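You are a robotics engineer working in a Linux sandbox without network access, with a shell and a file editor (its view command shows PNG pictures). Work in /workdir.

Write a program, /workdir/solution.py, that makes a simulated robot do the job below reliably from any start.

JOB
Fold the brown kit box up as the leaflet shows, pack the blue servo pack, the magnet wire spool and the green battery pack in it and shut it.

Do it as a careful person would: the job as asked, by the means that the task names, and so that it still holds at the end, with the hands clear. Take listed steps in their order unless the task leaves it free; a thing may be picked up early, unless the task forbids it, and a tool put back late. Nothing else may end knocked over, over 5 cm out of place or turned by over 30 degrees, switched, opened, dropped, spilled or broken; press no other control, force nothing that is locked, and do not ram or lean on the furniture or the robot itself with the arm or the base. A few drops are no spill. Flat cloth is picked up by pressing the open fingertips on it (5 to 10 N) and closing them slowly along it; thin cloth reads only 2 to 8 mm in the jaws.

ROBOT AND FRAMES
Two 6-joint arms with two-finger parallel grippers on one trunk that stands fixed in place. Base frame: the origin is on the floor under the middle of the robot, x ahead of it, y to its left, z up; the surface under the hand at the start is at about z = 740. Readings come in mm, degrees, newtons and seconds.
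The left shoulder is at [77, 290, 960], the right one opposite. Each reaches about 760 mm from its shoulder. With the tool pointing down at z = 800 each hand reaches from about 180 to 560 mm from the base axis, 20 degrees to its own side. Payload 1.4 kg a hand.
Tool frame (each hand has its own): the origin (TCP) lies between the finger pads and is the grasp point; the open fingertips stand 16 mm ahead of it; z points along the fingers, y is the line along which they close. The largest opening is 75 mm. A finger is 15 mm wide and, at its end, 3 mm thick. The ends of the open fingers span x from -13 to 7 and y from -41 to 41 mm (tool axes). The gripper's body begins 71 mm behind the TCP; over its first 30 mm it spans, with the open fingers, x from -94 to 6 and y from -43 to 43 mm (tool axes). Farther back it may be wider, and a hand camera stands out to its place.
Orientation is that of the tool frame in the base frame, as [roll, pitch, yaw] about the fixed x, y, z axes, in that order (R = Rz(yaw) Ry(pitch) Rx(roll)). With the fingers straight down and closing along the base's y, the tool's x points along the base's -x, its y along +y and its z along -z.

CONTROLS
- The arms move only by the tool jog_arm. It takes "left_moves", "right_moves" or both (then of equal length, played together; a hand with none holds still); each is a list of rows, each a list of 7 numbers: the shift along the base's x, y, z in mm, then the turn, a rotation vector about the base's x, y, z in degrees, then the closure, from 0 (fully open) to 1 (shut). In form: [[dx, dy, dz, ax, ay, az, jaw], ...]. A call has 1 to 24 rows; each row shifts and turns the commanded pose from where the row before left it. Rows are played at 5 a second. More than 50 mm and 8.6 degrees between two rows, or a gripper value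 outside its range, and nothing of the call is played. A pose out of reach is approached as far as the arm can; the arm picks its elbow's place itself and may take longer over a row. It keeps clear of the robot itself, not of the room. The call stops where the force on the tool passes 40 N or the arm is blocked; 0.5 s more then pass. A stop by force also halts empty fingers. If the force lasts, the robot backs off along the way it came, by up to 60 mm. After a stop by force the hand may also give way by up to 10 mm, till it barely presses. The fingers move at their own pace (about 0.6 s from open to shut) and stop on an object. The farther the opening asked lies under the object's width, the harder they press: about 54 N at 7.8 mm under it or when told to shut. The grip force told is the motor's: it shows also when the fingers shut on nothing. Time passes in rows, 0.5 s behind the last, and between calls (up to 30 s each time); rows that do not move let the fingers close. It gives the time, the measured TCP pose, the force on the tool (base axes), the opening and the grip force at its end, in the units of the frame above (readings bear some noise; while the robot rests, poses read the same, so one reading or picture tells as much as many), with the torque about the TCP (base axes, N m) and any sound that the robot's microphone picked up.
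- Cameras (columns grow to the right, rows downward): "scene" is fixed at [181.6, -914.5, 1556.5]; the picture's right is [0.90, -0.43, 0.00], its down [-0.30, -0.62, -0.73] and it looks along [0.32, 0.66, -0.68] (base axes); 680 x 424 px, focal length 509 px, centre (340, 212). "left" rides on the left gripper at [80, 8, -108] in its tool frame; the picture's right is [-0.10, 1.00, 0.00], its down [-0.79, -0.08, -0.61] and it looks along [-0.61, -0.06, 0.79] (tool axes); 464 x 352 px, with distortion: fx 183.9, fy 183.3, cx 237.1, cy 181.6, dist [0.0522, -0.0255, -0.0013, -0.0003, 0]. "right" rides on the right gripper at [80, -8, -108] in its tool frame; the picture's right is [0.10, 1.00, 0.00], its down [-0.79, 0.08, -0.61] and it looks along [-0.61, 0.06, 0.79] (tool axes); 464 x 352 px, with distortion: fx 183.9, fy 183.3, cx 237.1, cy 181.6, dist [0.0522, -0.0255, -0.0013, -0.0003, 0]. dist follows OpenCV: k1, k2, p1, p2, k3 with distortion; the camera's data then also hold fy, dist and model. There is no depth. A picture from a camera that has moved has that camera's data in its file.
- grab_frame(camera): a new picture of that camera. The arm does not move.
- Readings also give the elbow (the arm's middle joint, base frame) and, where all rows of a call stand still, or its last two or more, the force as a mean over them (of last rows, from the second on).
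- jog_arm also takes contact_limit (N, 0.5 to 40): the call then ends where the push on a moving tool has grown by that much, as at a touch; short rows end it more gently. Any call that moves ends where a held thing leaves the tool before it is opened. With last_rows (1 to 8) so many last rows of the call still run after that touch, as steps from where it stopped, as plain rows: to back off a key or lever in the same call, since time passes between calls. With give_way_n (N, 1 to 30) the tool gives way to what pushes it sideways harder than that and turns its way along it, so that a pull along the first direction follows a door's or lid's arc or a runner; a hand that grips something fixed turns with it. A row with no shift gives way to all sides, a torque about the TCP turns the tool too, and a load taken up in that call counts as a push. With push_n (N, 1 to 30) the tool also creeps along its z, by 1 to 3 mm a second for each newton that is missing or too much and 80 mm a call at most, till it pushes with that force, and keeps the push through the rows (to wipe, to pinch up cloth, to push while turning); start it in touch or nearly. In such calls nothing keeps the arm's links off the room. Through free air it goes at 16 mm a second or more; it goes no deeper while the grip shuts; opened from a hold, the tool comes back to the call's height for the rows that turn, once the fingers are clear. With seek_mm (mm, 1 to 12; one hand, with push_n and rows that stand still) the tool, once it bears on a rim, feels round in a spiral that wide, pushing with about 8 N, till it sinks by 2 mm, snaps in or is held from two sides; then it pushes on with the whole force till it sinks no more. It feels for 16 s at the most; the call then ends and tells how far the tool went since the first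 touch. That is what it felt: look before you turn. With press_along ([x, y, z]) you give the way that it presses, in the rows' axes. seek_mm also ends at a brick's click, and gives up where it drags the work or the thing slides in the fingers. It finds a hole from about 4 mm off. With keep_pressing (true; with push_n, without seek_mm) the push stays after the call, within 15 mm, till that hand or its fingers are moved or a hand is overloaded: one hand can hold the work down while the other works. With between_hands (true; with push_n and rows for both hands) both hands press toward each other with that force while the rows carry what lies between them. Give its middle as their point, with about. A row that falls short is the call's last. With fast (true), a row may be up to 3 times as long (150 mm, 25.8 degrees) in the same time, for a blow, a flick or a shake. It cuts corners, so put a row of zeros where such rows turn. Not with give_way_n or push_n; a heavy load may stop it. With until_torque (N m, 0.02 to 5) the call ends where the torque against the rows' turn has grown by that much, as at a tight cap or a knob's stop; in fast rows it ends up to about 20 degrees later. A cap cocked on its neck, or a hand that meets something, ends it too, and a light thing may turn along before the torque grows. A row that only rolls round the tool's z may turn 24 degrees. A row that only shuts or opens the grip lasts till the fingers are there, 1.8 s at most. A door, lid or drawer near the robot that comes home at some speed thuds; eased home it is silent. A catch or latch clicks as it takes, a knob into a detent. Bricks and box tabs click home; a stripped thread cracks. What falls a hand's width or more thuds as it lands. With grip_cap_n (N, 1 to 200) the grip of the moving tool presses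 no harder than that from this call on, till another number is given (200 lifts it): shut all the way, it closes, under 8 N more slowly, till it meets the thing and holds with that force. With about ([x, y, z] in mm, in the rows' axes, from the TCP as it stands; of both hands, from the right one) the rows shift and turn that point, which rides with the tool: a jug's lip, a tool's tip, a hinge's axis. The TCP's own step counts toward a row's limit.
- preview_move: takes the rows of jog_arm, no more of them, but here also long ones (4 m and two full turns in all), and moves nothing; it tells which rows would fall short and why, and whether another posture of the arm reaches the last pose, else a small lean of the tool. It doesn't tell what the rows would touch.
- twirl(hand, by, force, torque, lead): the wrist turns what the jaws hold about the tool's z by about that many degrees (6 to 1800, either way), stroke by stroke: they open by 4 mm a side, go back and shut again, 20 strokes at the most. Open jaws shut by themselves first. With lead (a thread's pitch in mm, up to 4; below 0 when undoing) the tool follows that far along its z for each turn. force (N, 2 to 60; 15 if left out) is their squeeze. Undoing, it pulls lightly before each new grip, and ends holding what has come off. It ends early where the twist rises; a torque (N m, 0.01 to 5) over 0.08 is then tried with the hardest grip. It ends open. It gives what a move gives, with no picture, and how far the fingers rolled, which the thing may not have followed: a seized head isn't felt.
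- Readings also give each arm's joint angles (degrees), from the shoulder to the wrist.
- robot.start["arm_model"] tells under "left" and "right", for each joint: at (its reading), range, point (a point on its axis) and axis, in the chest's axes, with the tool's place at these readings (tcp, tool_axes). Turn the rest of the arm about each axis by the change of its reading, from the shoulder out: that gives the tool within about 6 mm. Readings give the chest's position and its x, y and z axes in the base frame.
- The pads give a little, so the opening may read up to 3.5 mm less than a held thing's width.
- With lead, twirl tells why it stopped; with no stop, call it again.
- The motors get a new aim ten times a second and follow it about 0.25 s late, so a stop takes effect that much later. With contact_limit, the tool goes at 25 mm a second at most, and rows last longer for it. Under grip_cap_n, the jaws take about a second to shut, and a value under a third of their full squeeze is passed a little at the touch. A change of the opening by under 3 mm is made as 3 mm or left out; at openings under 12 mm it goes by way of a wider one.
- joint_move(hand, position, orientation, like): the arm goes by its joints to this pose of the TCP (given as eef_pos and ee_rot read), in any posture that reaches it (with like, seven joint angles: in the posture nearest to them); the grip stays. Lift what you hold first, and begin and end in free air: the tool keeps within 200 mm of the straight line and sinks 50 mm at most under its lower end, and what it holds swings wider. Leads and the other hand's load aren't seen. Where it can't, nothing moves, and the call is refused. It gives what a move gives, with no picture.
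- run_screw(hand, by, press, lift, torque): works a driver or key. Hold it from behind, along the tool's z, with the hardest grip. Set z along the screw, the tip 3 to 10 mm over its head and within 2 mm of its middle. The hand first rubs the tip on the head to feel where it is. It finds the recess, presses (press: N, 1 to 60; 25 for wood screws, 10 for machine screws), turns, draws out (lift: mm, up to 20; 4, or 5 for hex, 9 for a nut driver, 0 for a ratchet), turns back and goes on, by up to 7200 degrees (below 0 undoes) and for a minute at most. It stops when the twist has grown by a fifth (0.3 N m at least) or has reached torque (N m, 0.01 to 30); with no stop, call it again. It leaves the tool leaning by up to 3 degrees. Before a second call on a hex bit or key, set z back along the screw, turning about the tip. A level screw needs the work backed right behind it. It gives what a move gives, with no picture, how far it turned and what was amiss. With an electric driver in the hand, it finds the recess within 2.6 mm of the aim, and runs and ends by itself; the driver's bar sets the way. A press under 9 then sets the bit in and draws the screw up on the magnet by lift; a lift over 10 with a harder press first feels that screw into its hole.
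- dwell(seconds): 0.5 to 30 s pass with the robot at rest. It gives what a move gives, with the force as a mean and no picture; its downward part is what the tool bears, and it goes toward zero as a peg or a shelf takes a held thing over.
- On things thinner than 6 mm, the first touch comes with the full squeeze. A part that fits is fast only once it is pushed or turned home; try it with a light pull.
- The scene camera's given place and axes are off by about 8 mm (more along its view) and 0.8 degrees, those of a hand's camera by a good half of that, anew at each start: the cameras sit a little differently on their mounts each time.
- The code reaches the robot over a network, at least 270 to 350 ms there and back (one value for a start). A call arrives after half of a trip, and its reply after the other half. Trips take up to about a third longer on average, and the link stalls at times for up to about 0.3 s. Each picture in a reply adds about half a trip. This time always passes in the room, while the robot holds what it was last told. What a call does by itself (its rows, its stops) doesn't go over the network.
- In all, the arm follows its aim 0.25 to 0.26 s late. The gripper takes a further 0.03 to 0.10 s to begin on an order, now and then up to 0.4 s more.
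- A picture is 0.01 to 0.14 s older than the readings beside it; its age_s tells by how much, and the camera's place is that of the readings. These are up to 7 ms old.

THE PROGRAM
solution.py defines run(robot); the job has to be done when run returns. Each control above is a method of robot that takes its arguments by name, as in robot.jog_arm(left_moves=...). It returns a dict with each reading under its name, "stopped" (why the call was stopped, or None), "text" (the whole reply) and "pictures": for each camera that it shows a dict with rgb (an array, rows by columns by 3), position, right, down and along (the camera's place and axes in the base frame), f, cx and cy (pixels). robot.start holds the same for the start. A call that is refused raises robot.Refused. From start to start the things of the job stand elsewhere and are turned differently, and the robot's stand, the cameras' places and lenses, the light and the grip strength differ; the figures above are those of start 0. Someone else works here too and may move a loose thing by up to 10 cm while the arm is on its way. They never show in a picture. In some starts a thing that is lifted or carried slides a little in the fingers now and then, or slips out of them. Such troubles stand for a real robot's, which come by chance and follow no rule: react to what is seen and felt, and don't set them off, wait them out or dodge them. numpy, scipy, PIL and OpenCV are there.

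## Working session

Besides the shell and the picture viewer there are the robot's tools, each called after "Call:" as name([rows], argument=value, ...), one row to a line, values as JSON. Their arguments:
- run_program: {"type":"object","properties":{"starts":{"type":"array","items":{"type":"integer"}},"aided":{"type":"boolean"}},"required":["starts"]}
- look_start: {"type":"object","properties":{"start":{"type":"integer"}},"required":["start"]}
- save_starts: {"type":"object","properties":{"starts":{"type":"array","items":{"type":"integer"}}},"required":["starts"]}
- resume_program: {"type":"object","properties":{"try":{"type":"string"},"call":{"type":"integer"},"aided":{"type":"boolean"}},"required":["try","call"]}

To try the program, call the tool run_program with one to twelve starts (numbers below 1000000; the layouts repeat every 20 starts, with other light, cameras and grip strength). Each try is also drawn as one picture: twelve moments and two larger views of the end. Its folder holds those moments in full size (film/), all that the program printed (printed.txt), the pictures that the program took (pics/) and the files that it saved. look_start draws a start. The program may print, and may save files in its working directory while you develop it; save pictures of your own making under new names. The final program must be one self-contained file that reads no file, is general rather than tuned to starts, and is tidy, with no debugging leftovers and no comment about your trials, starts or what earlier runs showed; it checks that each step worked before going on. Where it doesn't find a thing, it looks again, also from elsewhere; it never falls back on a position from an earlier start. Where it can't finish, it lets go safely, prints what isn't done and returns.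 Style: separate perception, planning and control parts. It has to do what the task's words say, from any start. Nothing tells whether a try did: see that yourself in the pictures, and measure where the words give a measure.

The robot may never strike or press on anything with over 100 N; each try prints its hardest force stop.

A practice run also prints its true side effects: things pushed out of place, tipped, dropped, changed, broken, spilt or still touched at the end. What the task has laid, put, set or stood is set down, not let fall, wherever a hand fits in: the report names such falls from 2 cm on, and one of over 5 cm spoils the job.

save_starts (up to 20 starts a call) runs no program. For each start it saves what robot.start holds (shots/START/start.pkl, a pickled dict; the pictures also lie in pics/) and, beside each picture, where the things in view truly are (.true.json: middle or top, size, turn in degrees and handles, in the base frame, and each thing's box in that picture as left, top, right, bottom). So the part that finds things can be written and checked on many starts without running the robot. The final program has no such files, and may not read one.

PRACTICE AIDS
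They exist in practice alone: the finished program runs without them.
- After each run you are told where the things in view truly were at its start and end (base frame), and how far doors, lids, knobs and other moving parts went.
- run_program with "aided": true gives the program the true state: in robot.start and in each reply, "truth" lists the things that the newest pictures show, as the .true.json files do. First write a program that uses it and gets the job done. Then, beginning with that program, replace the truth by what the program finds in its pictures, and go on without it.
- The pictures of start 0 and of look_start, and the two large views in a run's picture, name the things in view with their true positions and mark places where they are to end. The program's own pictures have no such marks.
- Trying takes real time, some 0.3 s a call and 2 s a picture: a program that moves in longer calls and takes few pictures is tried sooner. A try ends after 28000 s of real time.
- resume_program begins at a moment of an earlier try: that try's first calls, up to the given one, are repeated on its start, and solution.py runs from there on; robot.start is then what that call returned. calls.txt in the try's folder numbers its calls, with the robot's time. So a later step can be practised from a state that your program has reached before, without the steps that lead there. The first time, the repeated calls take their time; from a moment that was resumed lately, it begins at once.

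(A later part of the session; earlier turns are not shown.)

View /workdir/view/m0.png

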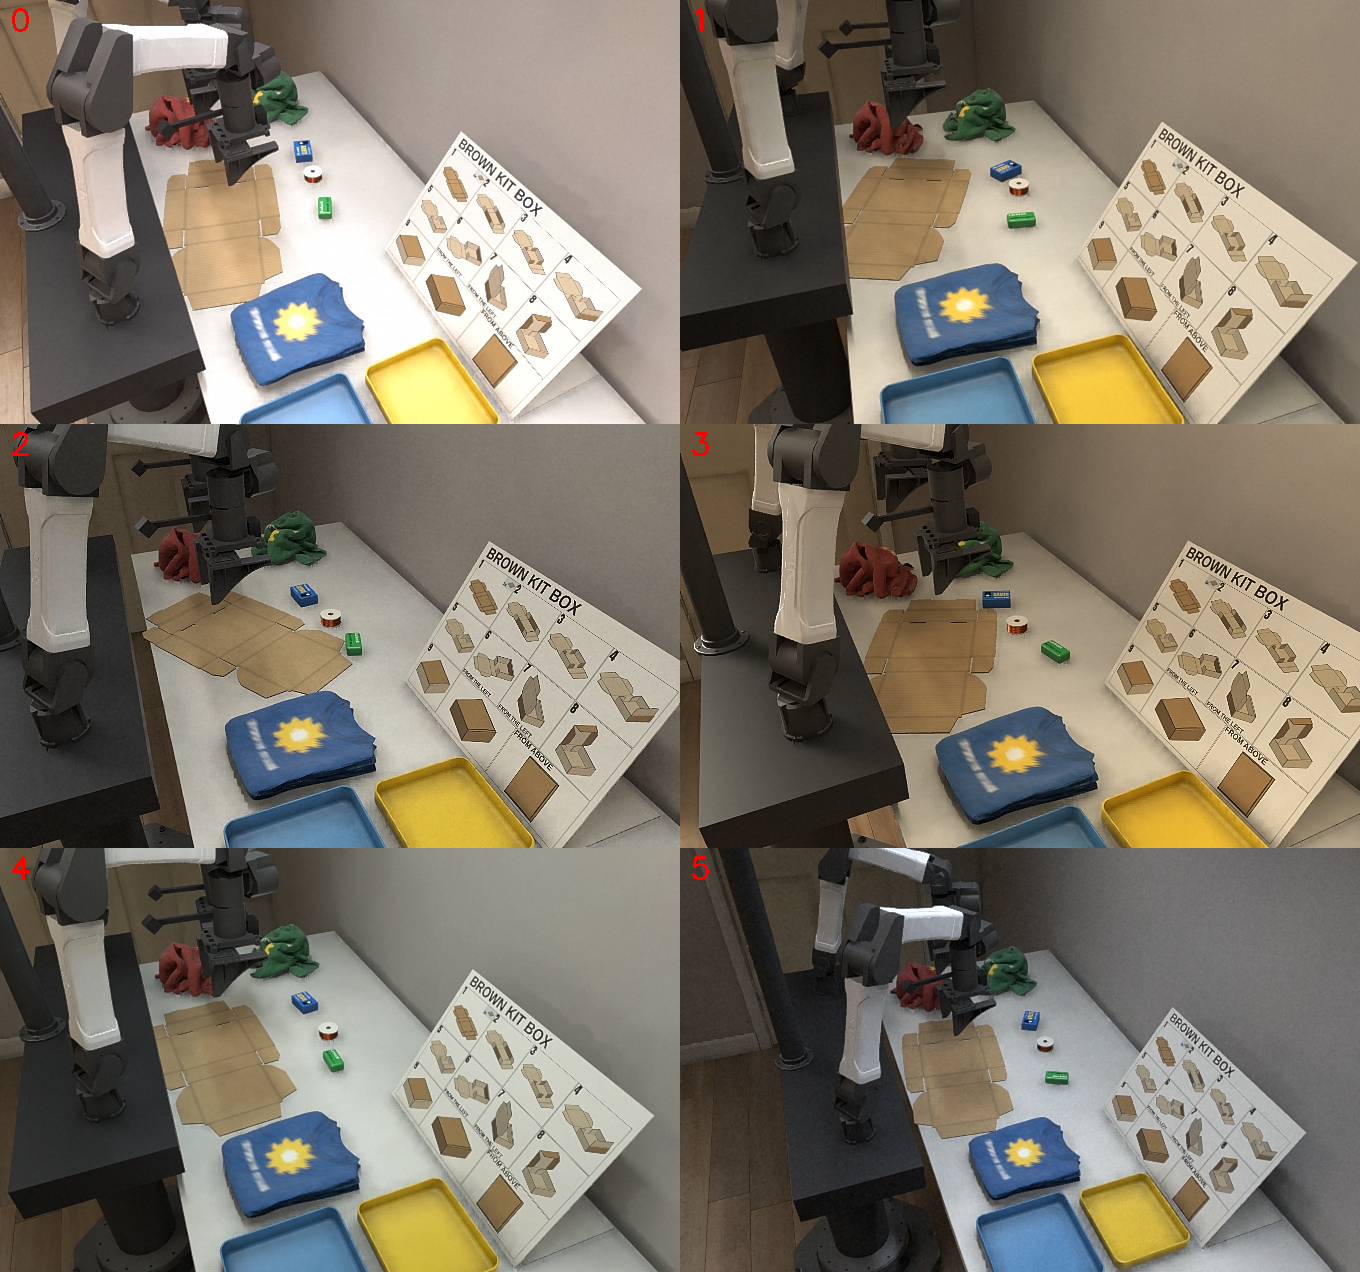

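View /workdir/view/m1.png

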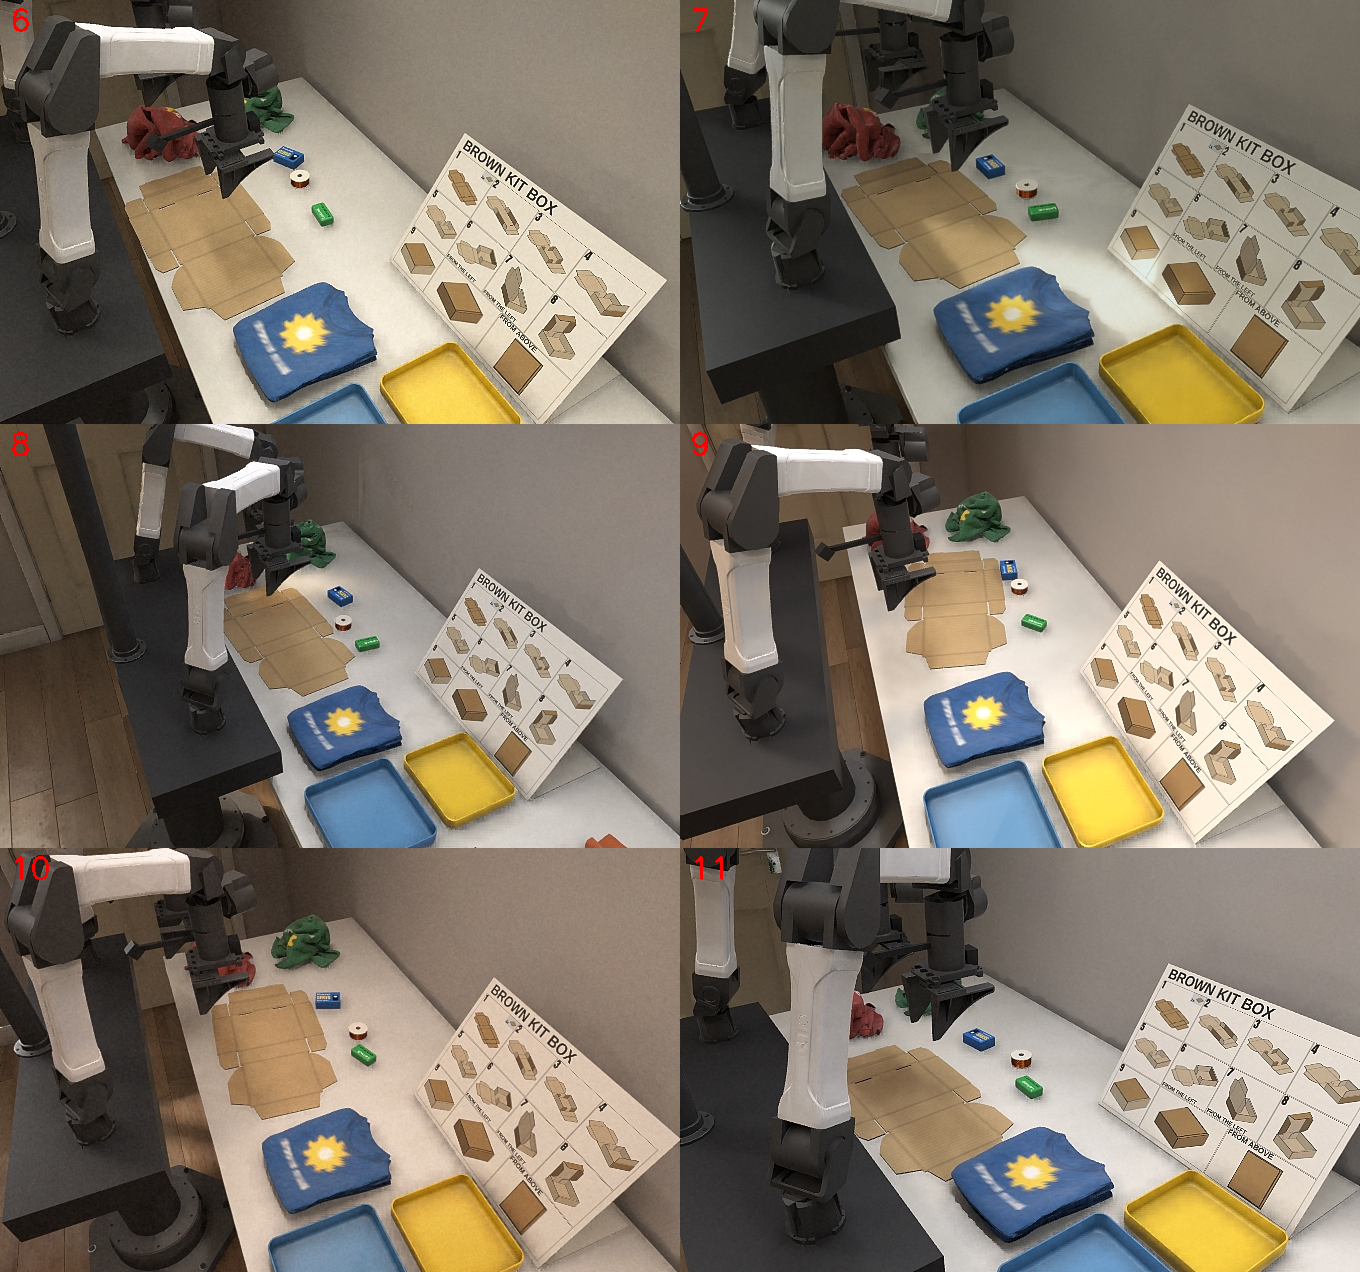

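View /workdir/view/m2.png

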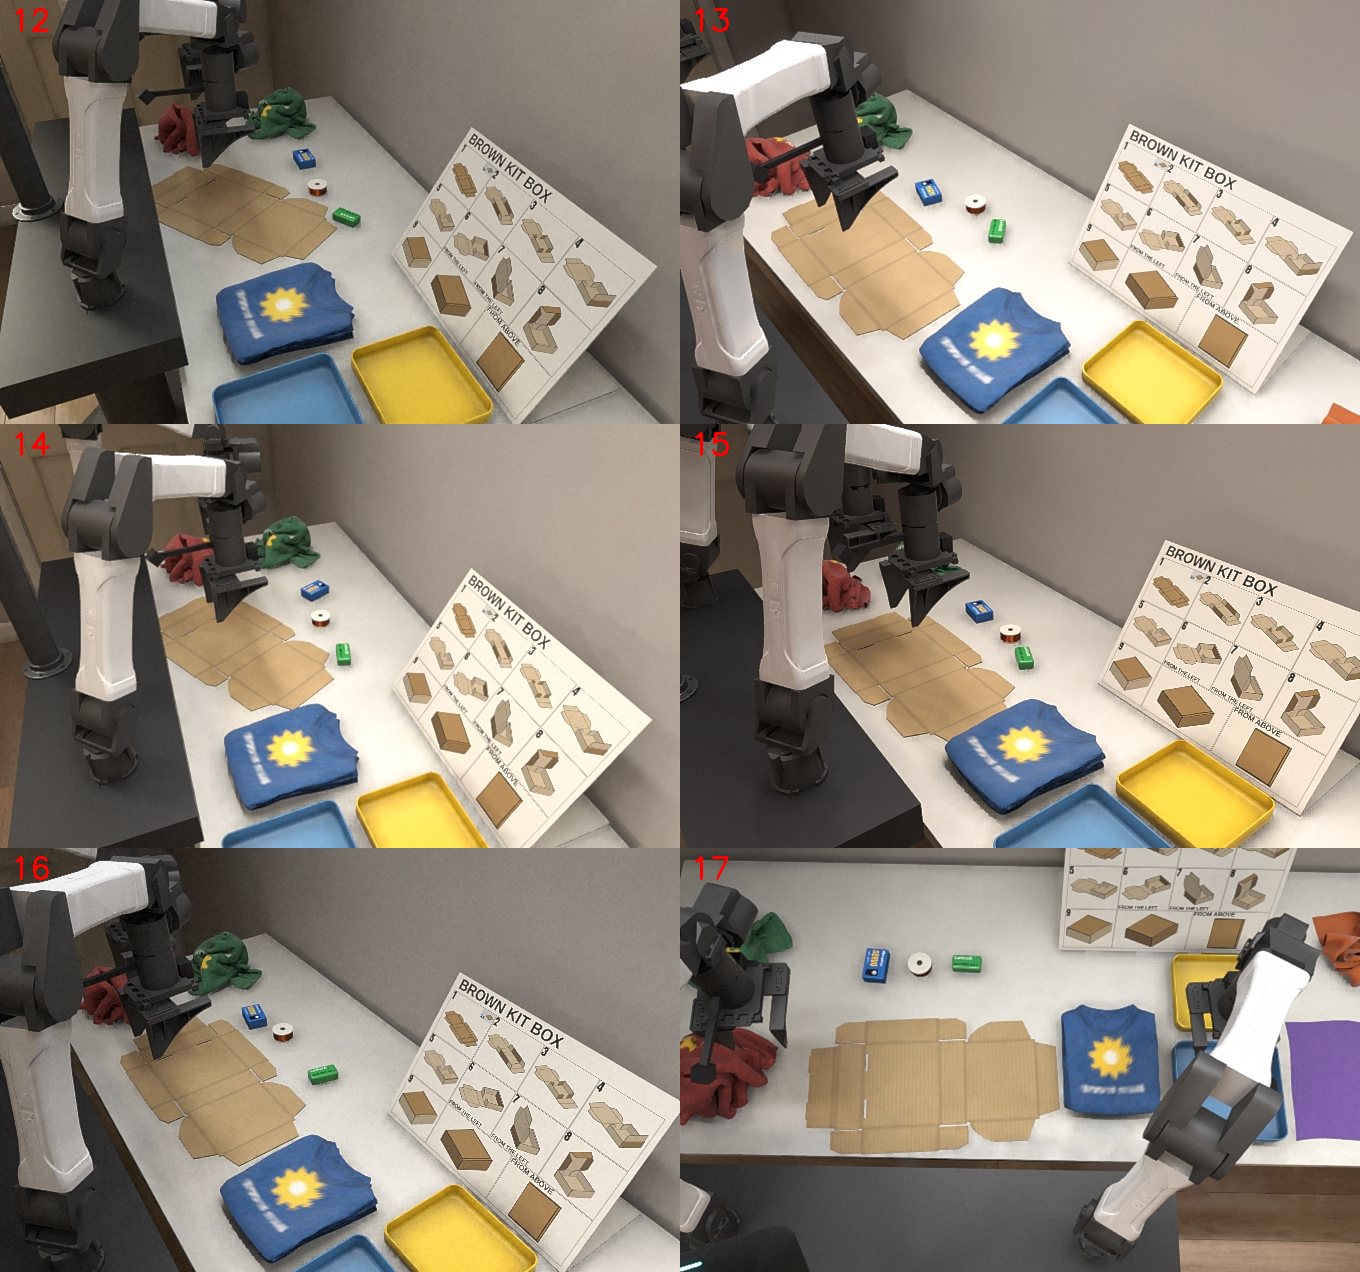

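```bash
cd /workdir && python3 -c "
import pickle, json
import numpy as np
for i in range(20):
    d=pickle.load(open(f'shots/{i}/start.pkl','rb'))
    p=d['pictures']['scene']
    print(i, d['left_eef_pos'],d['left_ee_rot'],d['right_eef_pos'],d['right_ee_rot'],d['chest position'],p['position'],p['f'],p['rgb'].shape, [ (c,d['pictures'][c]['f']) for c in d['pictures']])
T={}
for i in [17,13,10,9]:
  T={}
  for c in ['scene','left','right']:
    for t in json.load(open(f'shots/{i}/pics/000_{c}.true.json'))['things']: T[t['name']]=t
  print(i,list(T))
"
python3 -c "
import cv2
im=cv2.imread('/workdir/shots/11/pics/000_scene.png')
import numpy as np
src=np.float32([[489,116],[690,178],[598,385],[418,255]])
c=im[100:400,400:680]
cv2.imwrite('/workdir/view/leaf.png',cv2.resize(c,None,fx=4,fy=4,interpolation=cv2.INTER_CUBIC))
im=cv2.imread('/workdir/shots/17/pics/000_scene.png')
cv2.imwrite('/workdir/view/b17.png',cv2.resize(im[150:330,100:400],None,fx=4,fy=4,interpolation=cv2.INTER_CUBIC))
"
```

```text
0 [310.0, 118.4, 951.4] [-179.5, -0.1, 179.3] [307.0, -124.9, 951.2] [179.4, -0.3, -179.5] [0.0, 0.1, 960.0] [ 181.6 -914.5 1556.5] 508.6 (424, 680, 3) [('scene', 508.6), ('right', 183.9), ('left', 183.9)]
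1 [317.1, 98.3, 978.3] [-179.4, -0.1, 179.3] [281.1, -177.8, 1016.7] [179.5, -0.3, -179.6] [0.1, -0.1, 960.1] [  219.3 -1108.8  1377.5] 538.6 (424, 680, 3) [('scene', 538.6), ('right', 183.9), ('left', 183.9)]
2 [337.9, 206.5, 951.4] [179.3, 0.4, 179.4] [309.6, -118.8, 951.1] [179.3, -0.2, -179.4] [0.0, 0.1, 959.9] [ 203.9 -993.6 1396.7] 557.0 (424, 680, 3) [('scene', 557.0), ('right', 183.9), ('left', 183.9)]
3 [300.2, 151.6, 1018.4] [-179.0, 0.8, 179.6] [314.5, -103.0, 951.1] [179.5, -0.4, -179.3] [-0.1, 0.3, 960.1] [  81.1 -983.  1372.3] 573.3 (424, 680, 3) [('scene', 573.3), ('right', 183.9), ('left', 183.9)]
4 [321.7, 96.3, 951.0] [179.5, 0.4, 179.7] [285.6, -171.2, 995.4] [179.5, -0.3, -179.7] [-0.1, -0.0, 959.9] [  187.7 -1052.9  1467.1] 528.0 (424, 680, 3) [('scene', 528.0), ('right', 183.9), ('left', 183.9)]
5 [349.4, 182.9, 950.8] [-179.9, -0.1, 179.6] [313.6, -107.9, 951.3] [179.6, -0.2, -179.4] [0.1, 0.1, 959.9] [   62.8 -1221.5  1716.9] 582.5 (424, 680, 3) [('scene', 582.5), ('right', 183.9), ('left', 183.9)]
6 [303.0, 141.9, 982.7] [179.7, 0.6, 179.4] [347.3, -185.3, 951.1] [179.4, -0.2, -179.4] [-0.0, 0.0, 960.0] [ 155.9 -976.8 1555. ] 541.5 (424, 680, 3) [('scene', 541.5), ('right', 183.9), ('left', 183.9)]
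7 [314.3, 105.7, 951.5] [-179.4, -0.1, 179.2] [331.3, -212.8, 951.0] [179.4, -0.1, -179.7] [-0.0, 0.0, 960.1] [   45.8 -1037.6  1416.8] 582.5 (424, 680, 3) [('scene', 582.5), ('right', 183.9), ('left', 183.9)]
8 [340.4, 202.6, 951.1] [179.7, 0.3, 179.6] [265.7, -74.6, 1005.6] [179.6, 1.3, -179.6] [0.1, -0.1, 959.9] [  -47.5 -1141.6  1701.6] 582.5 (424, 680, 3) [('scene', 582.5), ('right', 183.9), ('left', 183.9)]
9 [348.0, 187.7, 950.8] [179.7, 0.1, 179.6] [307.6, -121.5, 951.5] [179.4, -0.5, -179.5] [-0.0, -0.3, 960.2] [ 295.  -916.5 1522.5] 471.3 (424, 680, 3) [('scene', 471.3), ('right', 183.9), ('left', 183.9)]
10 [260.8, 78.1, 981.4] [-179.9, 0.1, 179.2] [295.8, -152.4, 985.5] [179.5, -0.4, -179.6] [-0.2, 0.0, 960.2] [ 264.1 -977.  1535.6] 489.8 (424, 680, 3) [('scene', 489.8), ('right', 183.9), ('left', 183.9)]
11 [299.5, 145.3, 974.2] [-179.4, -0.3, 179.5] [315.0, -101.8, 981.1] [179.7, -0.4, -179.1] [0.0, 0.2, 960.2] [ -34.5 -847.3 1380.7] 564.0 (424, 680, 3) [('scene', 564.0), ('right', 183.9), ('left', 183.9)]
12 [290.4, 161.9, 994.5] [-179.5, -0.2, 179.4] [265.4, -52.5, 951.8] [179.4, -0.2, -179.3] [-0.1, 0.0, 959.8] [ 186.6 -987.3 1436.2] 522.9 (424, 680, 3) [('scene', 522.9), ('right', 183.9), ('left', 183.9)]
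13 [254.7, 469.6, 1015.2] [179.7, 0.0, -179.2] [304.7, -131.1, 1004.8] [179.6, -0.3, -179.1] [0.0, 0.1, 960.0] [  44.1 -836.9 1561.7] 582.5 (424, 680, 3) [('scene', 582.5), ('right', 183.9), ('left', 183.9)]
14 [317.6, 235.3, 950.4] [179.9, 0.0, 179.6] [269.1, -46.6, 950.4] [-179.6, 0.4, -179.2] [0.1, -0.0, 959.9] [ 196.5 -885.8 1486.4] 510.2 (424, 680, 3) [('scene', 510.2), ('right', 183.9), ('left', 183.9)]
15 [304.3, 133.9, 950.7] [-179.5, -0.3, 179.5] [306.3, -125.9, 951.5] [179.3, -0.3, -179.5] [-0.1, -0.1, 960.1] [ -40.3 -905.7 1396.7] 568.9 (424, 680, 3) [('scene', 568.9), ('right', 183.9), ('left', 183.9)]
16 [320.6, 232.5, 950.9] [179.6, 0.2, 179.6] [262.2, -66.4, 992.8] [179.6, -0.1, -179.2] [-0.1, 0.1, 959.9] [ 102.1 -833.3 1504.9] 572.7 (424, 680, 3) [('scene', 572.7), ('right', 183.9), ('left', 183.9)]
17 [328.2, 219.3, 1002.2] [-179.5, 0.0, 179.7] [342.1, -495.8, 950.8] [-179.2, 0.2, 179.4] [-0.1, 0.0, 959.9] [  59.8 -168.8 1830.2] 574.1 (424, 680, 3) [('scene', 574.1), ('right', 183.9), ('left', 183.9)]
18 [270.8, 35.2, 985.2] [180.0, 0.6, 179.3] [321.6, -227.0, 973.9] [179.4, -0.1, -179.6] [0.0, 0.2, 960.0] [   84.6 -1069.8  1479. ] 570.5 (424, 680, 3) [('scene', 570.5), ('right', 183.9), ('left', 183.9)]
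19 [294.9, 261.1, 1004.5] [-179.3, -0.1, 179.7] [267.4, -31.1, 951.8] [179.6, -0.5, -179.1] [0.1, -0.0, 960.0] [ 179.6 -848.6 1468.5] 551.4 (424, 680, 3) [('scene', 551.4), ('right', 183.9), ('left', 183.9)]
17 ['brown kit box', 'blue servo pack', 'brown kit box inside', 'magnet wire spool', 'green battery pack', 'blue tray', 'folded blue t-shirt', 'brown kit box inner wall', 'brown kit box wall top', 'brown kit box front wall', 'brown kit box left front ear', 'red t-shirt', 'yellow tray', 'brown kit box right front ear', 'brown kit box left side']
13 ['brown kit box', 'blue servo pack', 'brown kit box inside', 'magnet wire spool', 'green battery pack', 'brown kit box right lid wing', 'brown kit box lid', 'red t-shirt', 'brown kit box right back ear', 'brown kit box lid flap', 'brown kit box back wall', 'brown kit box left lid wing', 'brown kit box right side', 'folded blue t-shirt', 'brown kit box left back ear']
10 ['brown kit box', 'blue servo pack', 'brown kit box inside', 'magnet wire spool', 'green battery pack', 'brown kit box right lid wing', 'brown kit box right front ear', 'brown kit box right back ear', 'brown kit box right side', 'brown kit box lid', 'brown kit box back wall', 'brown kit box lid flap', 'brown kit box front wall', 'brown kit box wall top', 'brown kit box inner wall', 'red t-shirt']
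9 ['brown kit box', 'blue servo pack', 'brown kit box inside', 'magnet wire spool', 'green battery pack', 'brown kit box right side', 'brown kit box right front ear', 'brown kit box right lid wing', 'brown kit box lid flap', 'brown kit box right back ear', 'brown kit box lid', 'brown kit box front wall', 'red t-shirt', 'brown kit box wall top', 'brown kit box inner wall', 'brown kit box back wall']
```

View /workdir/view/m3.png

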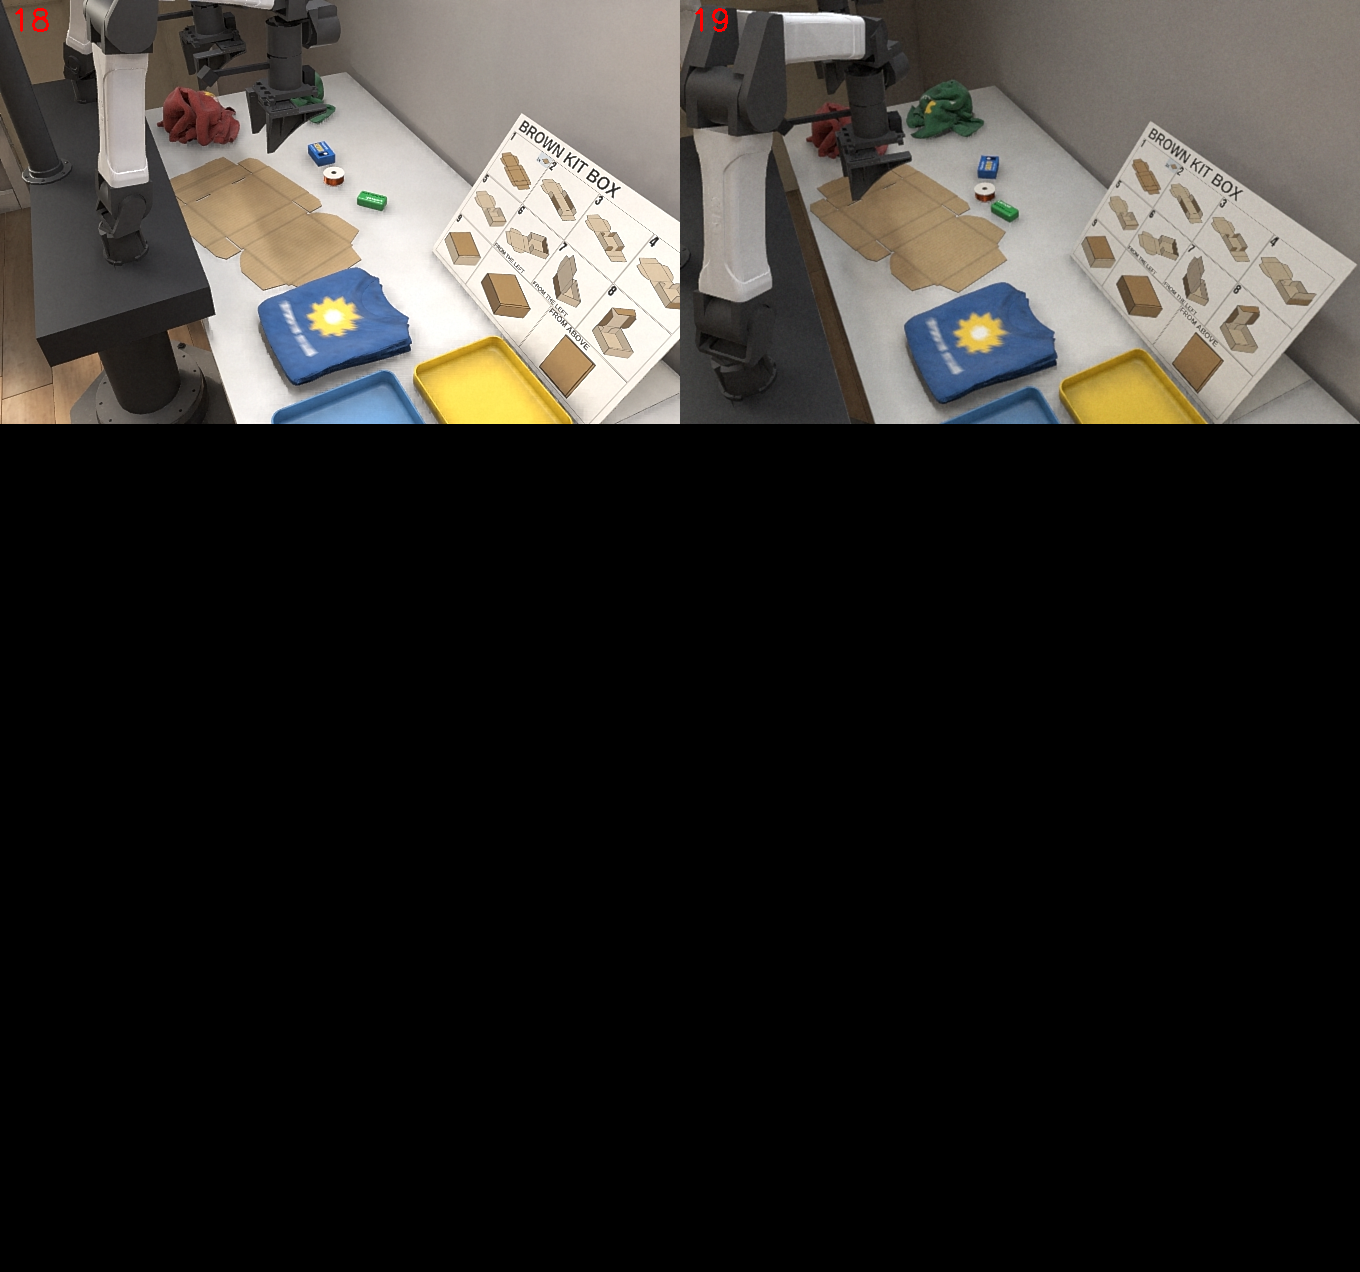

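View /workdir/view/leaf.png

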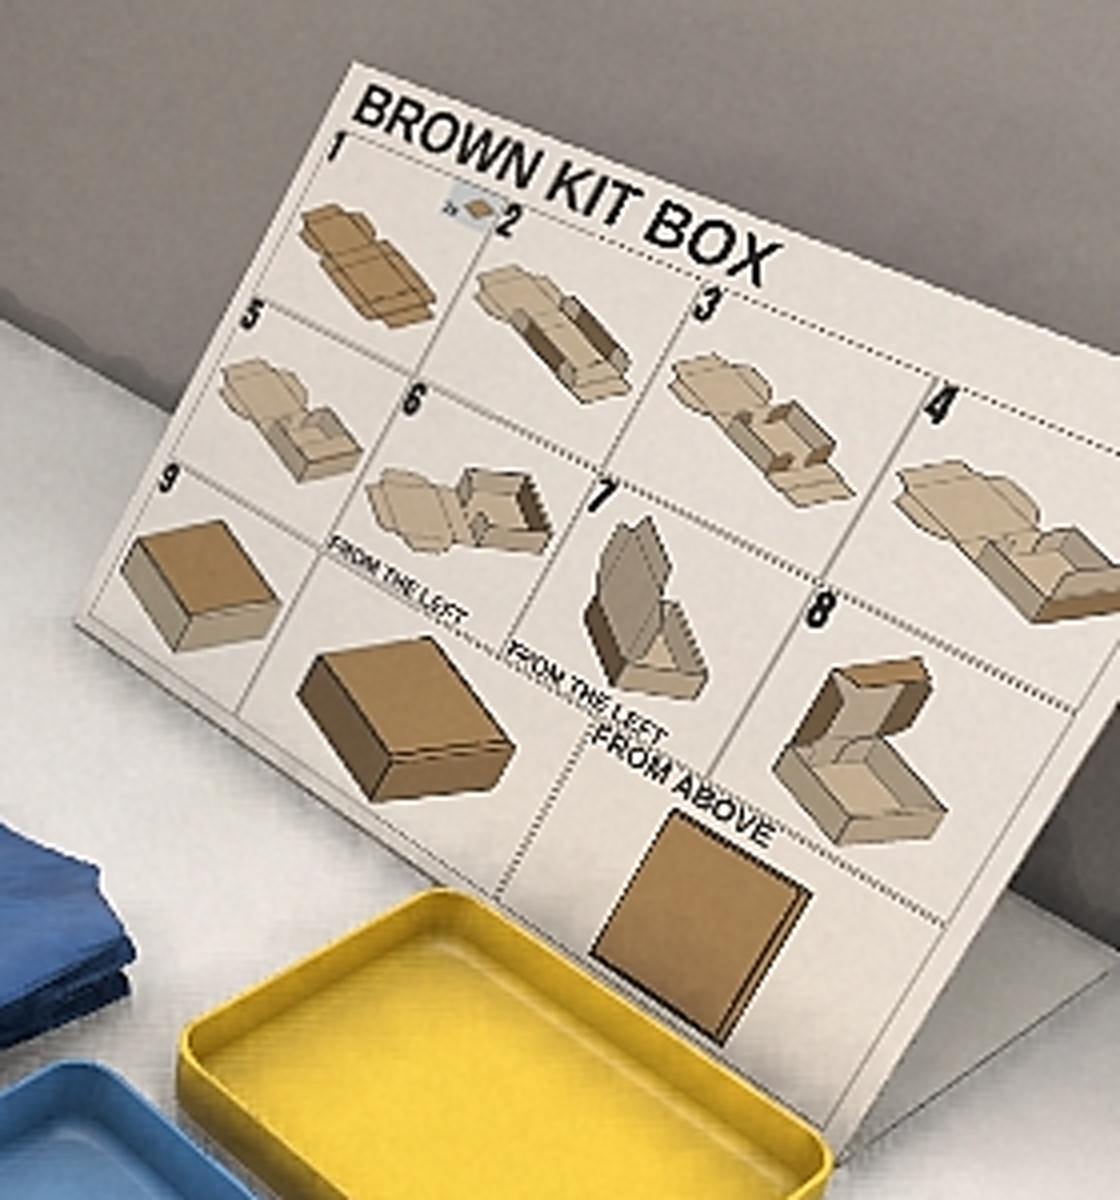

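View /workdir/view/b17.png

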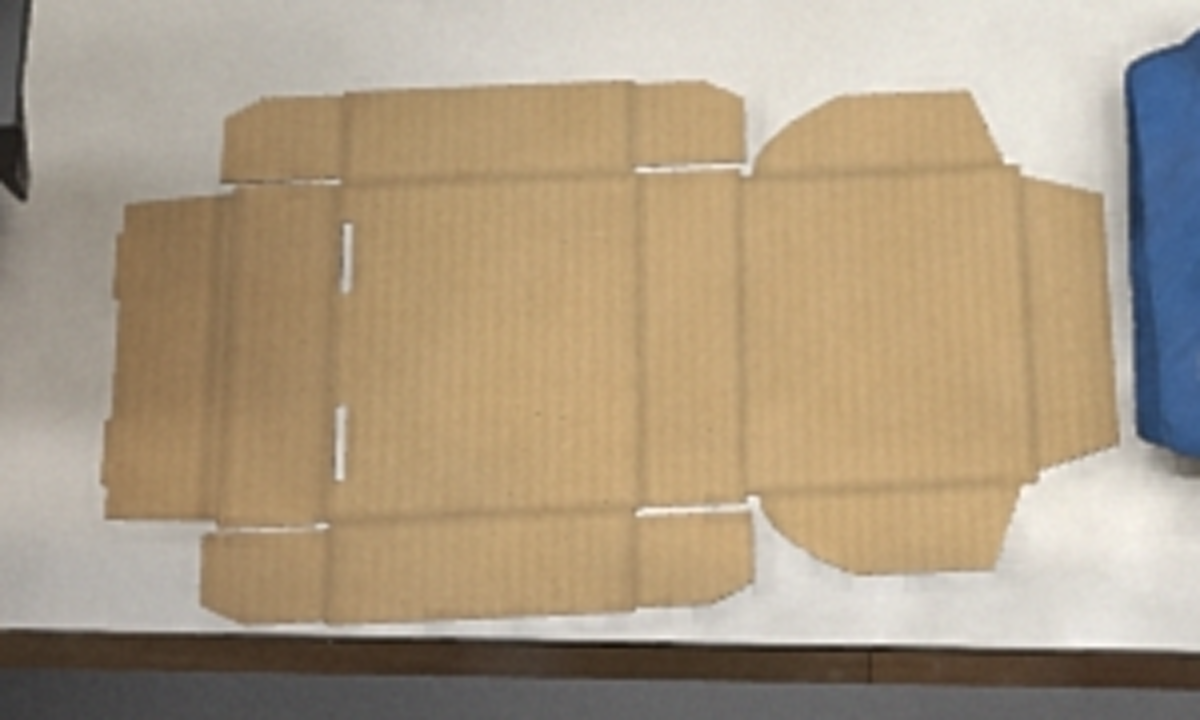

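```bash
cd /workdir && python3 -c "
import importlib
for m in ['mujoco','torch','sklearn','skimage','matplotlib','numba','cv2','scipy','numpy']:
    try: print(m, importlib.import_module(m).__version__)
    except Exception as e: print(m,'no')
"; which gcc g++ cc
python3 - <<'E'
import json, numpy as np, collections, pickle
acc=collections.defaultdict(lambda: collections.defaultdict(list))
for i in range(20):
    T={}
    for c in ['scene','left','right']:
        for t in json.load(open(f'/workdir/shots/{i}/pics/000_{c}.true.json'))['things']: T[t['name']]=t
    b=T['brown kit box']; 
    c=np.array(b['centre'][:2])
    far=[T[n]['centre'][:2] for n in ['brown kit box lid'] if n in T]
    a=np.radians(b['yaw'])
    if far and 'brown kit box inner wall' in T:
        d=np.array(far[0])-np.array(T['brown kit box inner wall']['centre'][:2]); a=np.arctan2(d[1],d[0])-np.pi/2
    R=np.array([[np.cos(a),np.sin(a)],[-np.sin(a),np.cos(a)]])
    for n,t in T.items():
        if 'pivot' in t:
            acc[n]['pivot'].append(R@(np.array(t['pivot'][:2])-c)); acc[n]['centre'].append(R@(np.array(t['centre'][:2])-c))
            acc[n]['axis'].append(R@np.array(t['axis'][:2]))
            if 'handles' in t: acc[n]['h'].append(R@(np.array(t['handles'][0][:2])-c))
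    t=T['brown kit box inside']; acc['inside']['c'].append(R@(np.array(t['top'][:2])-c))
for n in sorted(acc): print(n,{k:(np.round(np.mean(v,0),1).tolist(),len(v)) for k,v in acc[n].items()})
d=pickle.load(open('/workdir/shots/0/start.pkl','rb'));p=d['pictures']['scene']
for u,v in [(387,250),(512,420),(200,345),(172,270),(206,415)]:
    r=p['along']+p['right']*(u-p['cx'])/p['f']+p['down']*(v-p['cy'])/p['f']
    print(p['position']+r*(740-p['position'][2])/r[2])
E
```

```text
mujoco 3.10.0
torch no
sklearn no
skimage no
matplotlib no
numba no
cv2 4.12.0
scipy 1.16.1
numpy 2.3.5
brown kit box back wall {'pivot': ([-0.3, 74.7], 17), 'centre': ([-0.3, 99.4], 17), 'axis': ([1.0, -0.0], 17)}
brown kit box front wall {'pivot': ([-0.0, -74.4], 19), 'centre': ([0.0, -99.2], 19), 'axis': ([-1.0, 0.0], 19)}
brown kit box inner wall {'pivot': ([-0.1, -130.4], 18), 'centre': ([-0.1, -154.6], 18), 'axis': ([-1.0, 0.0], 18), 'h': ([-0.1, -170.5], 18)}
brown kit box left back ear {'pivot': ([-109.4, 71.3], 7), 'centre': ([-108.8, 98.9], 7), 'axis': ([1.0, -0.0], 7), 'h': ([-98.8, 119.7], 7)}
brown kit box left front ear {'pivot': ([-109.1, -71.2], 12), 'centre': ([-108.5, -100.6], 12), 'axis': ([-1.0, 0.0], 12), 'h': ([-98.7, -123.1], 12)}
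brown kit box left lid wing {'pivot': ([-79.7, 193.4], 11), 'centre': ([-98.3, 196.5], 11), 'axis': ([-0.0, 1.0], 11), 'h': ([-112.8, 207.7], 11)}
brown kit box left side {'pivot': ([-83.9, -0.1], 8), 'centre': ([-108.6, 0.1], 8), 'axis': ([0.0, 1.0], 8)}
brown kit box lid {'pivot': ([-0.2, 123.6], 19), 'centre': ([-0.1, 193.3], 19), 'axis': ([1.0, -0.0], 19)}
brown kit box lid flap {'pivot': ([-0.3, 262.6], 11), 'centre': ([-0.4, 282.7], 11), 'axis': ([1.0, -0.0], 11), 'h': ([-0.3, 295.6], 11)}
brown kit box right back ear {'pivot': ([109.1, 71.2], 16), 'centre': ([108.4, 98.7], 16), 'axis': ([1.0, -0.0], 16), 'h': ([104.2, 119.9], 16)}
brown kit box right front ear {'pivot': ([109.3, -71.1], 15), 'centre': ([108.5, -100.4], 15), 'axis': ([-1.0, 0.0], 15), 'h': ([104.2, -123.2], 15)}
brown kit box right lid wing {'pivot': ([79.3, 193.3], 18), 'centre': ([98.0, 196.3], 18), 'axis': ([-0.0, -1.0], 18), 'h': ([112.3, 207.8], 18)}
brown kit box right side {'pivot': ([84.0, 0.0], 14), 'centre': ([108.7, 0.1], 14), 'axis': ([-0.0, -1.0], 14)}
brown kit box wall top {'pivot': ([-0.0, -123.6], 18), 'centre': ([-0.1, -127.2], 18), 'axis': ([-1.0, 0.0], 18)}
inside {'c': ([-0.1, 1.7], 20)}
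[ 598.57424874 -281.26256673  740.        ]
[ 597.13307899 -698.22459475  740.        ]
[ 172.39686945 -339.07246486  740.        ]
[ 164.6286074  -136.15133306  740.        ]
[ 148.20027524 -473.69430019  740.        ]which: no gcc in (/usr/local/sbin:/usr/local/bin:/usr/sbin:/usr/bin:/sbin:/bin)
which: no g++ in (/usr/local/sbin:/usr/local/bin:/usr/sbin:/usr/bin:/sbin:/bin)
which: no cc in (/usr/local/sbin:/usr/local/bin:/usr/sbin:/usr/bin:/sbin:/bin)
```

```bash
cd /workdir && cat > solution.py <<'E'
import numpy as np, pickle, time, os, sys
from scipy.spatial.transform import Rotation as Ro
LOG=[]
def rot(r): return Ro.from_euler('xyz',r,degrees=True)
def run(robot):
    print(os.getcwd(), sys.version, dir(robot))
    st={'r':robot.start}
    def rec(name,r):
        LOG.append((name,r)); st['r']=r if 'left_eef_pos' in r else st['r']
        print('##',name, list(r.keys()) if len(LOG)<3 else '', list(r.get('pictures',{})), r['text'] if len(LOG)<4 else '', {k:r.get(k) for k in ['time_s','right_eef_pos','right_ee_rot','right_contact_force','stopped']}, time.time())
        return r
    def goto(h,p,R,jaw=0):
        r=st['r']; p0=np.array(r[h+'_eef_pos']); R0=rot(r[h+'_ee_rot'])
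        d=np.array(p)-p0; w=(R*R0.inv()).as_rotvec(degrees=True)
        n=int(max(np.linalg.norm(d)/30,np.linalg.norm(w)/7))+1
        rows=[[*(d/n),*(w/n),jaw]]*n
        print('goal',p,R.as_euler('xyz',degrees=True))
        return rec('goto',robot.jog_arm(**{h+'_moves':[[float(x) for x in q] for q in rows]}))
    print(robot.start.get('truth'))
    D=rot([180,0,180])
    goto('right',[400,-480,1000],D)
    rec('g',robot.grab_frame(camera='right'))
    goto('right',[520,-490,960],Ro.from_euler('y',-15,degrees=True)*D)
    rec('g',robot.grab_frame(camera='right'))
    rec('z',robot.jog_arm(right_moves=[[0,0,0,0,0,0,0]]*2))
    rec('z',robot.jog_arm(right_moves=[[0,0,0,0,0,0,0]]*2))
    rec('z',robot.jog_arm(right_moves=[[0,0,1,0,0,0,0]]*2))
    rec('z',robot.jog_arm(right_moves=[[0,0,1,0,0,0,0]]*2))
    print(robot.preview_move(right_moves=[[200,0,0,0,0,0,0],[200,0,0,0,0,0,0]]))
    goto('right',[330,-100,900],D,1)
    goto('left',[330,150,900],D*Ro.from_euler('z',90,degrees=True),1)
    for c in ['left','right','scene']: rec('g',robot.grab_frame(camera=c))
    pickle.dump(LOG,open('log.pkl','wb'))
E
```

```text
(no output)
```

Call:
run_program(starts=[0], aided=true)

```text
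start 0: the program ran to its end; ended at 20 s after 14 calls; force stops 0; side effects: none; picture: runs/002_start0/film.png
truly, at the start (base frame, mm): brown kit box middle [306.0, 16.0, 741.0], turned 166.0 degrees; blue servo pack middle [556.0, 111.0, 752.0], turned 74.0 degrees; brown kit box inside top [305.0, 14.0, 743.0], turned 166.0 degrees; magnet wire spool middle [542.0, 10.0, 751.0], turned 63.0 degrees; green battery pack middle [519.0, -115.0, 751.0], turned 67.0 degrees; brown kit box front wall middle [330.0, 112.0, 741.0], turned to -0.0 degrees (shut 90.0, open 0.0); brown kit box wall top middle [337.0, 139.0, 741.0], turned to -0.0 degrees (shut 90.0, open 0.0); brown kit box back wall middle [281.0, -80.0, 741.0], turned to -0.0 degrees (shut 90.0, open 0.0); brown kit box inner wall middle [344.0, 166.0, 741.0], turned to 0.0 degrees (shut 90.0, open 0.0); brown kit box lid middle [258.0, -171.0, 741.0], turned to 0.0 degrees (shut 90.0, open 0.0); brown kit box left back ear middle [386.0, -106.0, 741.0], turned to 0.0 degrees (shut 90.0, open 0.0); brown kit box right front ear middle [225.0, 140.0, 741.0], turned to -0.0 degrees (shut 90.0, open 0.0); brown kit box left lid wing middle [352.0, -199.0, 741.0], turned to 0.0 degrees (shut 90.0, open 0.0); brown kit box left front ear middle [435.0, 87.0, 741.0], turned to -0.0 degrees (shut 90.0, open 0.0); brown kit box right side middle [200.0, 43.0, 741.0], turned to -0.0 degrees (shut 90.0, open 0.0); brown kit box right lid wing middle [162.0, -150.0, 741.0], turned to 0.0 degrees (shut 90.0, open 0.0)
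truly, at the end (base frame, mm): brown kit box middle [306.0, 16.0, 741.0], turned 166.0 degrees; blue servo pack middle [556.0, 111.0, 752.0], turned 74.0 degrees; brown kit box inside top [305.0, 14.0, 743.0], turned 166.0 degrees; magnet wire spool middle [542.0, 10.0, 751.0], turned 63.0 degrees; green battery pack middle [519.0, -115.0, 751.0], turned 67.0 degrees; brown kit box wall top middle [337.0, 139.0, 741.0], turned to -0.0 degrees (shut 90.0, open 0.0); brown kit box inner wall middle [344.0, 166.0, 741.0], turned to 0.0 degrees (shut 90.0, open 0.0); brown kit box front wall middle [330.0, 112.0, 741.0], turned to -0.0 degrees (shut 90.0, open 0.0); brown kit box left back ear middle [386.0, -106.0, 741.0], turned to 0.0 degrees (shut 90.0, open 0.0); brown kit box back wall middle [281.0, -80.0, 741.0], turned to -0.0 degrees (shut 90.0, open 0.0); brown kit box right front ear middle [225.0, 140.0, 741.0], turned to -0.0 degrees (shut 90.0, open 0.0); brown kit box left lid wing middle [352.0, -199.0, 741.0], turned to 0.0 degrees (shut 90.0, open 0.0); brown kit box lid middle [258.0, -171.0, 741.0], turned to 0.0 degrees (shut 90.0, open 0.0); brown kit box left front ear middle [435.0, 87.0, 741.0], turned to -0.0 degrees (shut 90.0, open 0.0); brown kit box left side middle [411.0, -11.0, 741.0], turned to -0.0 degrees (shut 90.0, open 0.0); brown kit box right side middle [200.0, 43.0, 741.0], turned to -0.0 degrees (shut 90.0, open 0.0)
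truly, parts that move: brown kit box front wall turns from 90 (shut) to 0 (open) degrees: -0 at the start, -0 to -0 on the way, -0 at the end; brown kit box wall top turns from 90 (shut) to 0 (open) degrees: -0 at the start, -0 to -0 on the way, -0 at the end; brown kit box back wall turns from 90 (shut) to 0 (open) degrees: -0 at the start, -0 to -0 on the way, -0 at the end; brown kit box inner wall turns from 90 (shut) to 0 (open) degrees: 0 at the start, 0 to 0 on the way, 0 at the end; brown kit box lid turns from 90 (shut) to 0 (open) degrees: 0 at the start, 0 to 0 on the way, 0 at the end; brown kit box left back ear turns from 90 (shut) to 0 (open) degrees: 0 at the start, 0 to 0 on the way, 0 at the end; brown kit box right front ear turns from 90 (shut) to 0 (open) degrees: -0 at the start, -0 to -0 on the way, -0 at the end; brown kit box left lid wing turns from 90 (shut) to 0 (open) degrees: 0 at the start, 0 to 0 on the way, 0 at the end
 [344.0, 166.0, 741.0], 'handles': [[348.0, 181.0, 741.0]], 'moves': 'turns', 'axis': [0.97, -0.25, 0.0], 'pivot': [338.0, 142.0, 741.0], 'now': 0.0, 'shut_open': [90.0, 0.0]}, {'name': 'kit box leaflet', 'centre': [681.0, -494.0, 873.0], 'size': [420.0, 193.0, 265.0], 'yaw': -90.0, 'tilt': 0, 'foot_top_z': [740.0, 1005.0]}, {'name': 'brown kit box right front ear', 'centre': [225.0, 140.0, 741.0], 'handles': [[235.0, 161.0, 741.0]], 'moves': 'turns', 'axis': [0.97, -0.25, 0.0], 'pivot': [217.0, 112.0, 741.0], 'now': -0.0, 'shut_open': [90.0, 0.0]}, {'name': 'brown kit box left front ear', 'centre': [435.0, 87.0, 741.0], 'handles': [[431.0, 111.0, 741.0]], 'moves': 'turns', 'axis': [0.97, -0.25, 0.0], 'pivot': [429.0, 58.0, 741.0], 'now': -0.0, 'shut_open': [90.0, 0.0]}, {'name': 'brown kit box right side', 'centre': [200.0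, 43.0, 741.0], 'moves': 'turns', 'axis': [0.25, 0.97, 0.0], 'pivot': [224.0, 37.0, 741.0], 'now': -0.0, 'shut_open': [90.0, 0.0]}, {'name': 'yellow tray', 'centre': [482.0, -620.0, 755.0], 'size': [180.0, 160.0, 30.0], 'yaw': -90.0, 'tilt': 0, 'foot_top_z': [740.0, 770.0]}, {'name': 'brown kit box left side', 'centre': [411.0, -11.0, 741.0], 'moves': 'turns', 'axis': [-0.25, -0.97, 0.0], 'pivot': [387.0, -5.0, 741.0], 'now': -0.0, 'shut_open': [90.0, 0.0]}, {'name': 'folded blue t-shirt', 'centre': [346.0, -400.0, 771.0], 'size': [189.0, 229.0, 21.0], 'yaw': -89.0, 'tilt': 0, 'foot_top_z': [758.0, 783.0]}, {'name': 'folded blue t-shirt', 'centre': [349.0, -396.0, 750.0], 'size': [189.0, 229.0, 21.0], 'yaw': -91.0, 'tilt': 0, 'foot_top_z': [738.0, 762.0]}], 'pictures': {}}
goal [330, -100, 900] [180.   0. 180.]
## goto  []  {'time_s': 15.3, 'right_eef_pos': [333.9, -100.8, 906.0], 'right_ee_rot': [179.0, 0.5, -178.9], 'right_contact_force': [-1.6, -1.2, -0.2], 'stopped': None} 1798305546.8770673
goal [330, 150, 900] [180.   0.  90.]
## goto  []  {'time_s': 18.9, 'right_eef_pos': [333.8, -100.5, 905.5], 'right_ee_rot': [179.0, 0.3, -179.2], 'right_contact_force': [-3.0, -1.3, 0.9], 'stopped': None} 1798305549.5546613
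## g  ['left']  {'time_s': None, 'right_eef_pos': None, 'right_ee_rot': None, 'right_contact_force': None, 'stopped': None} 1798305552.037911
## g  ['right']  {'time_s': None, 'right_eef_pos': None, 'right_ee_rot': None, 'right_contact_force': None, 'stopped': None} 1798305553.121654
## g  ['scene']  {'time_s': None, 'right_eef_pos': None, 'right_ee_rot': None, 'right_contact_force': None, 'stopped': None} 1798305554.2166948
```

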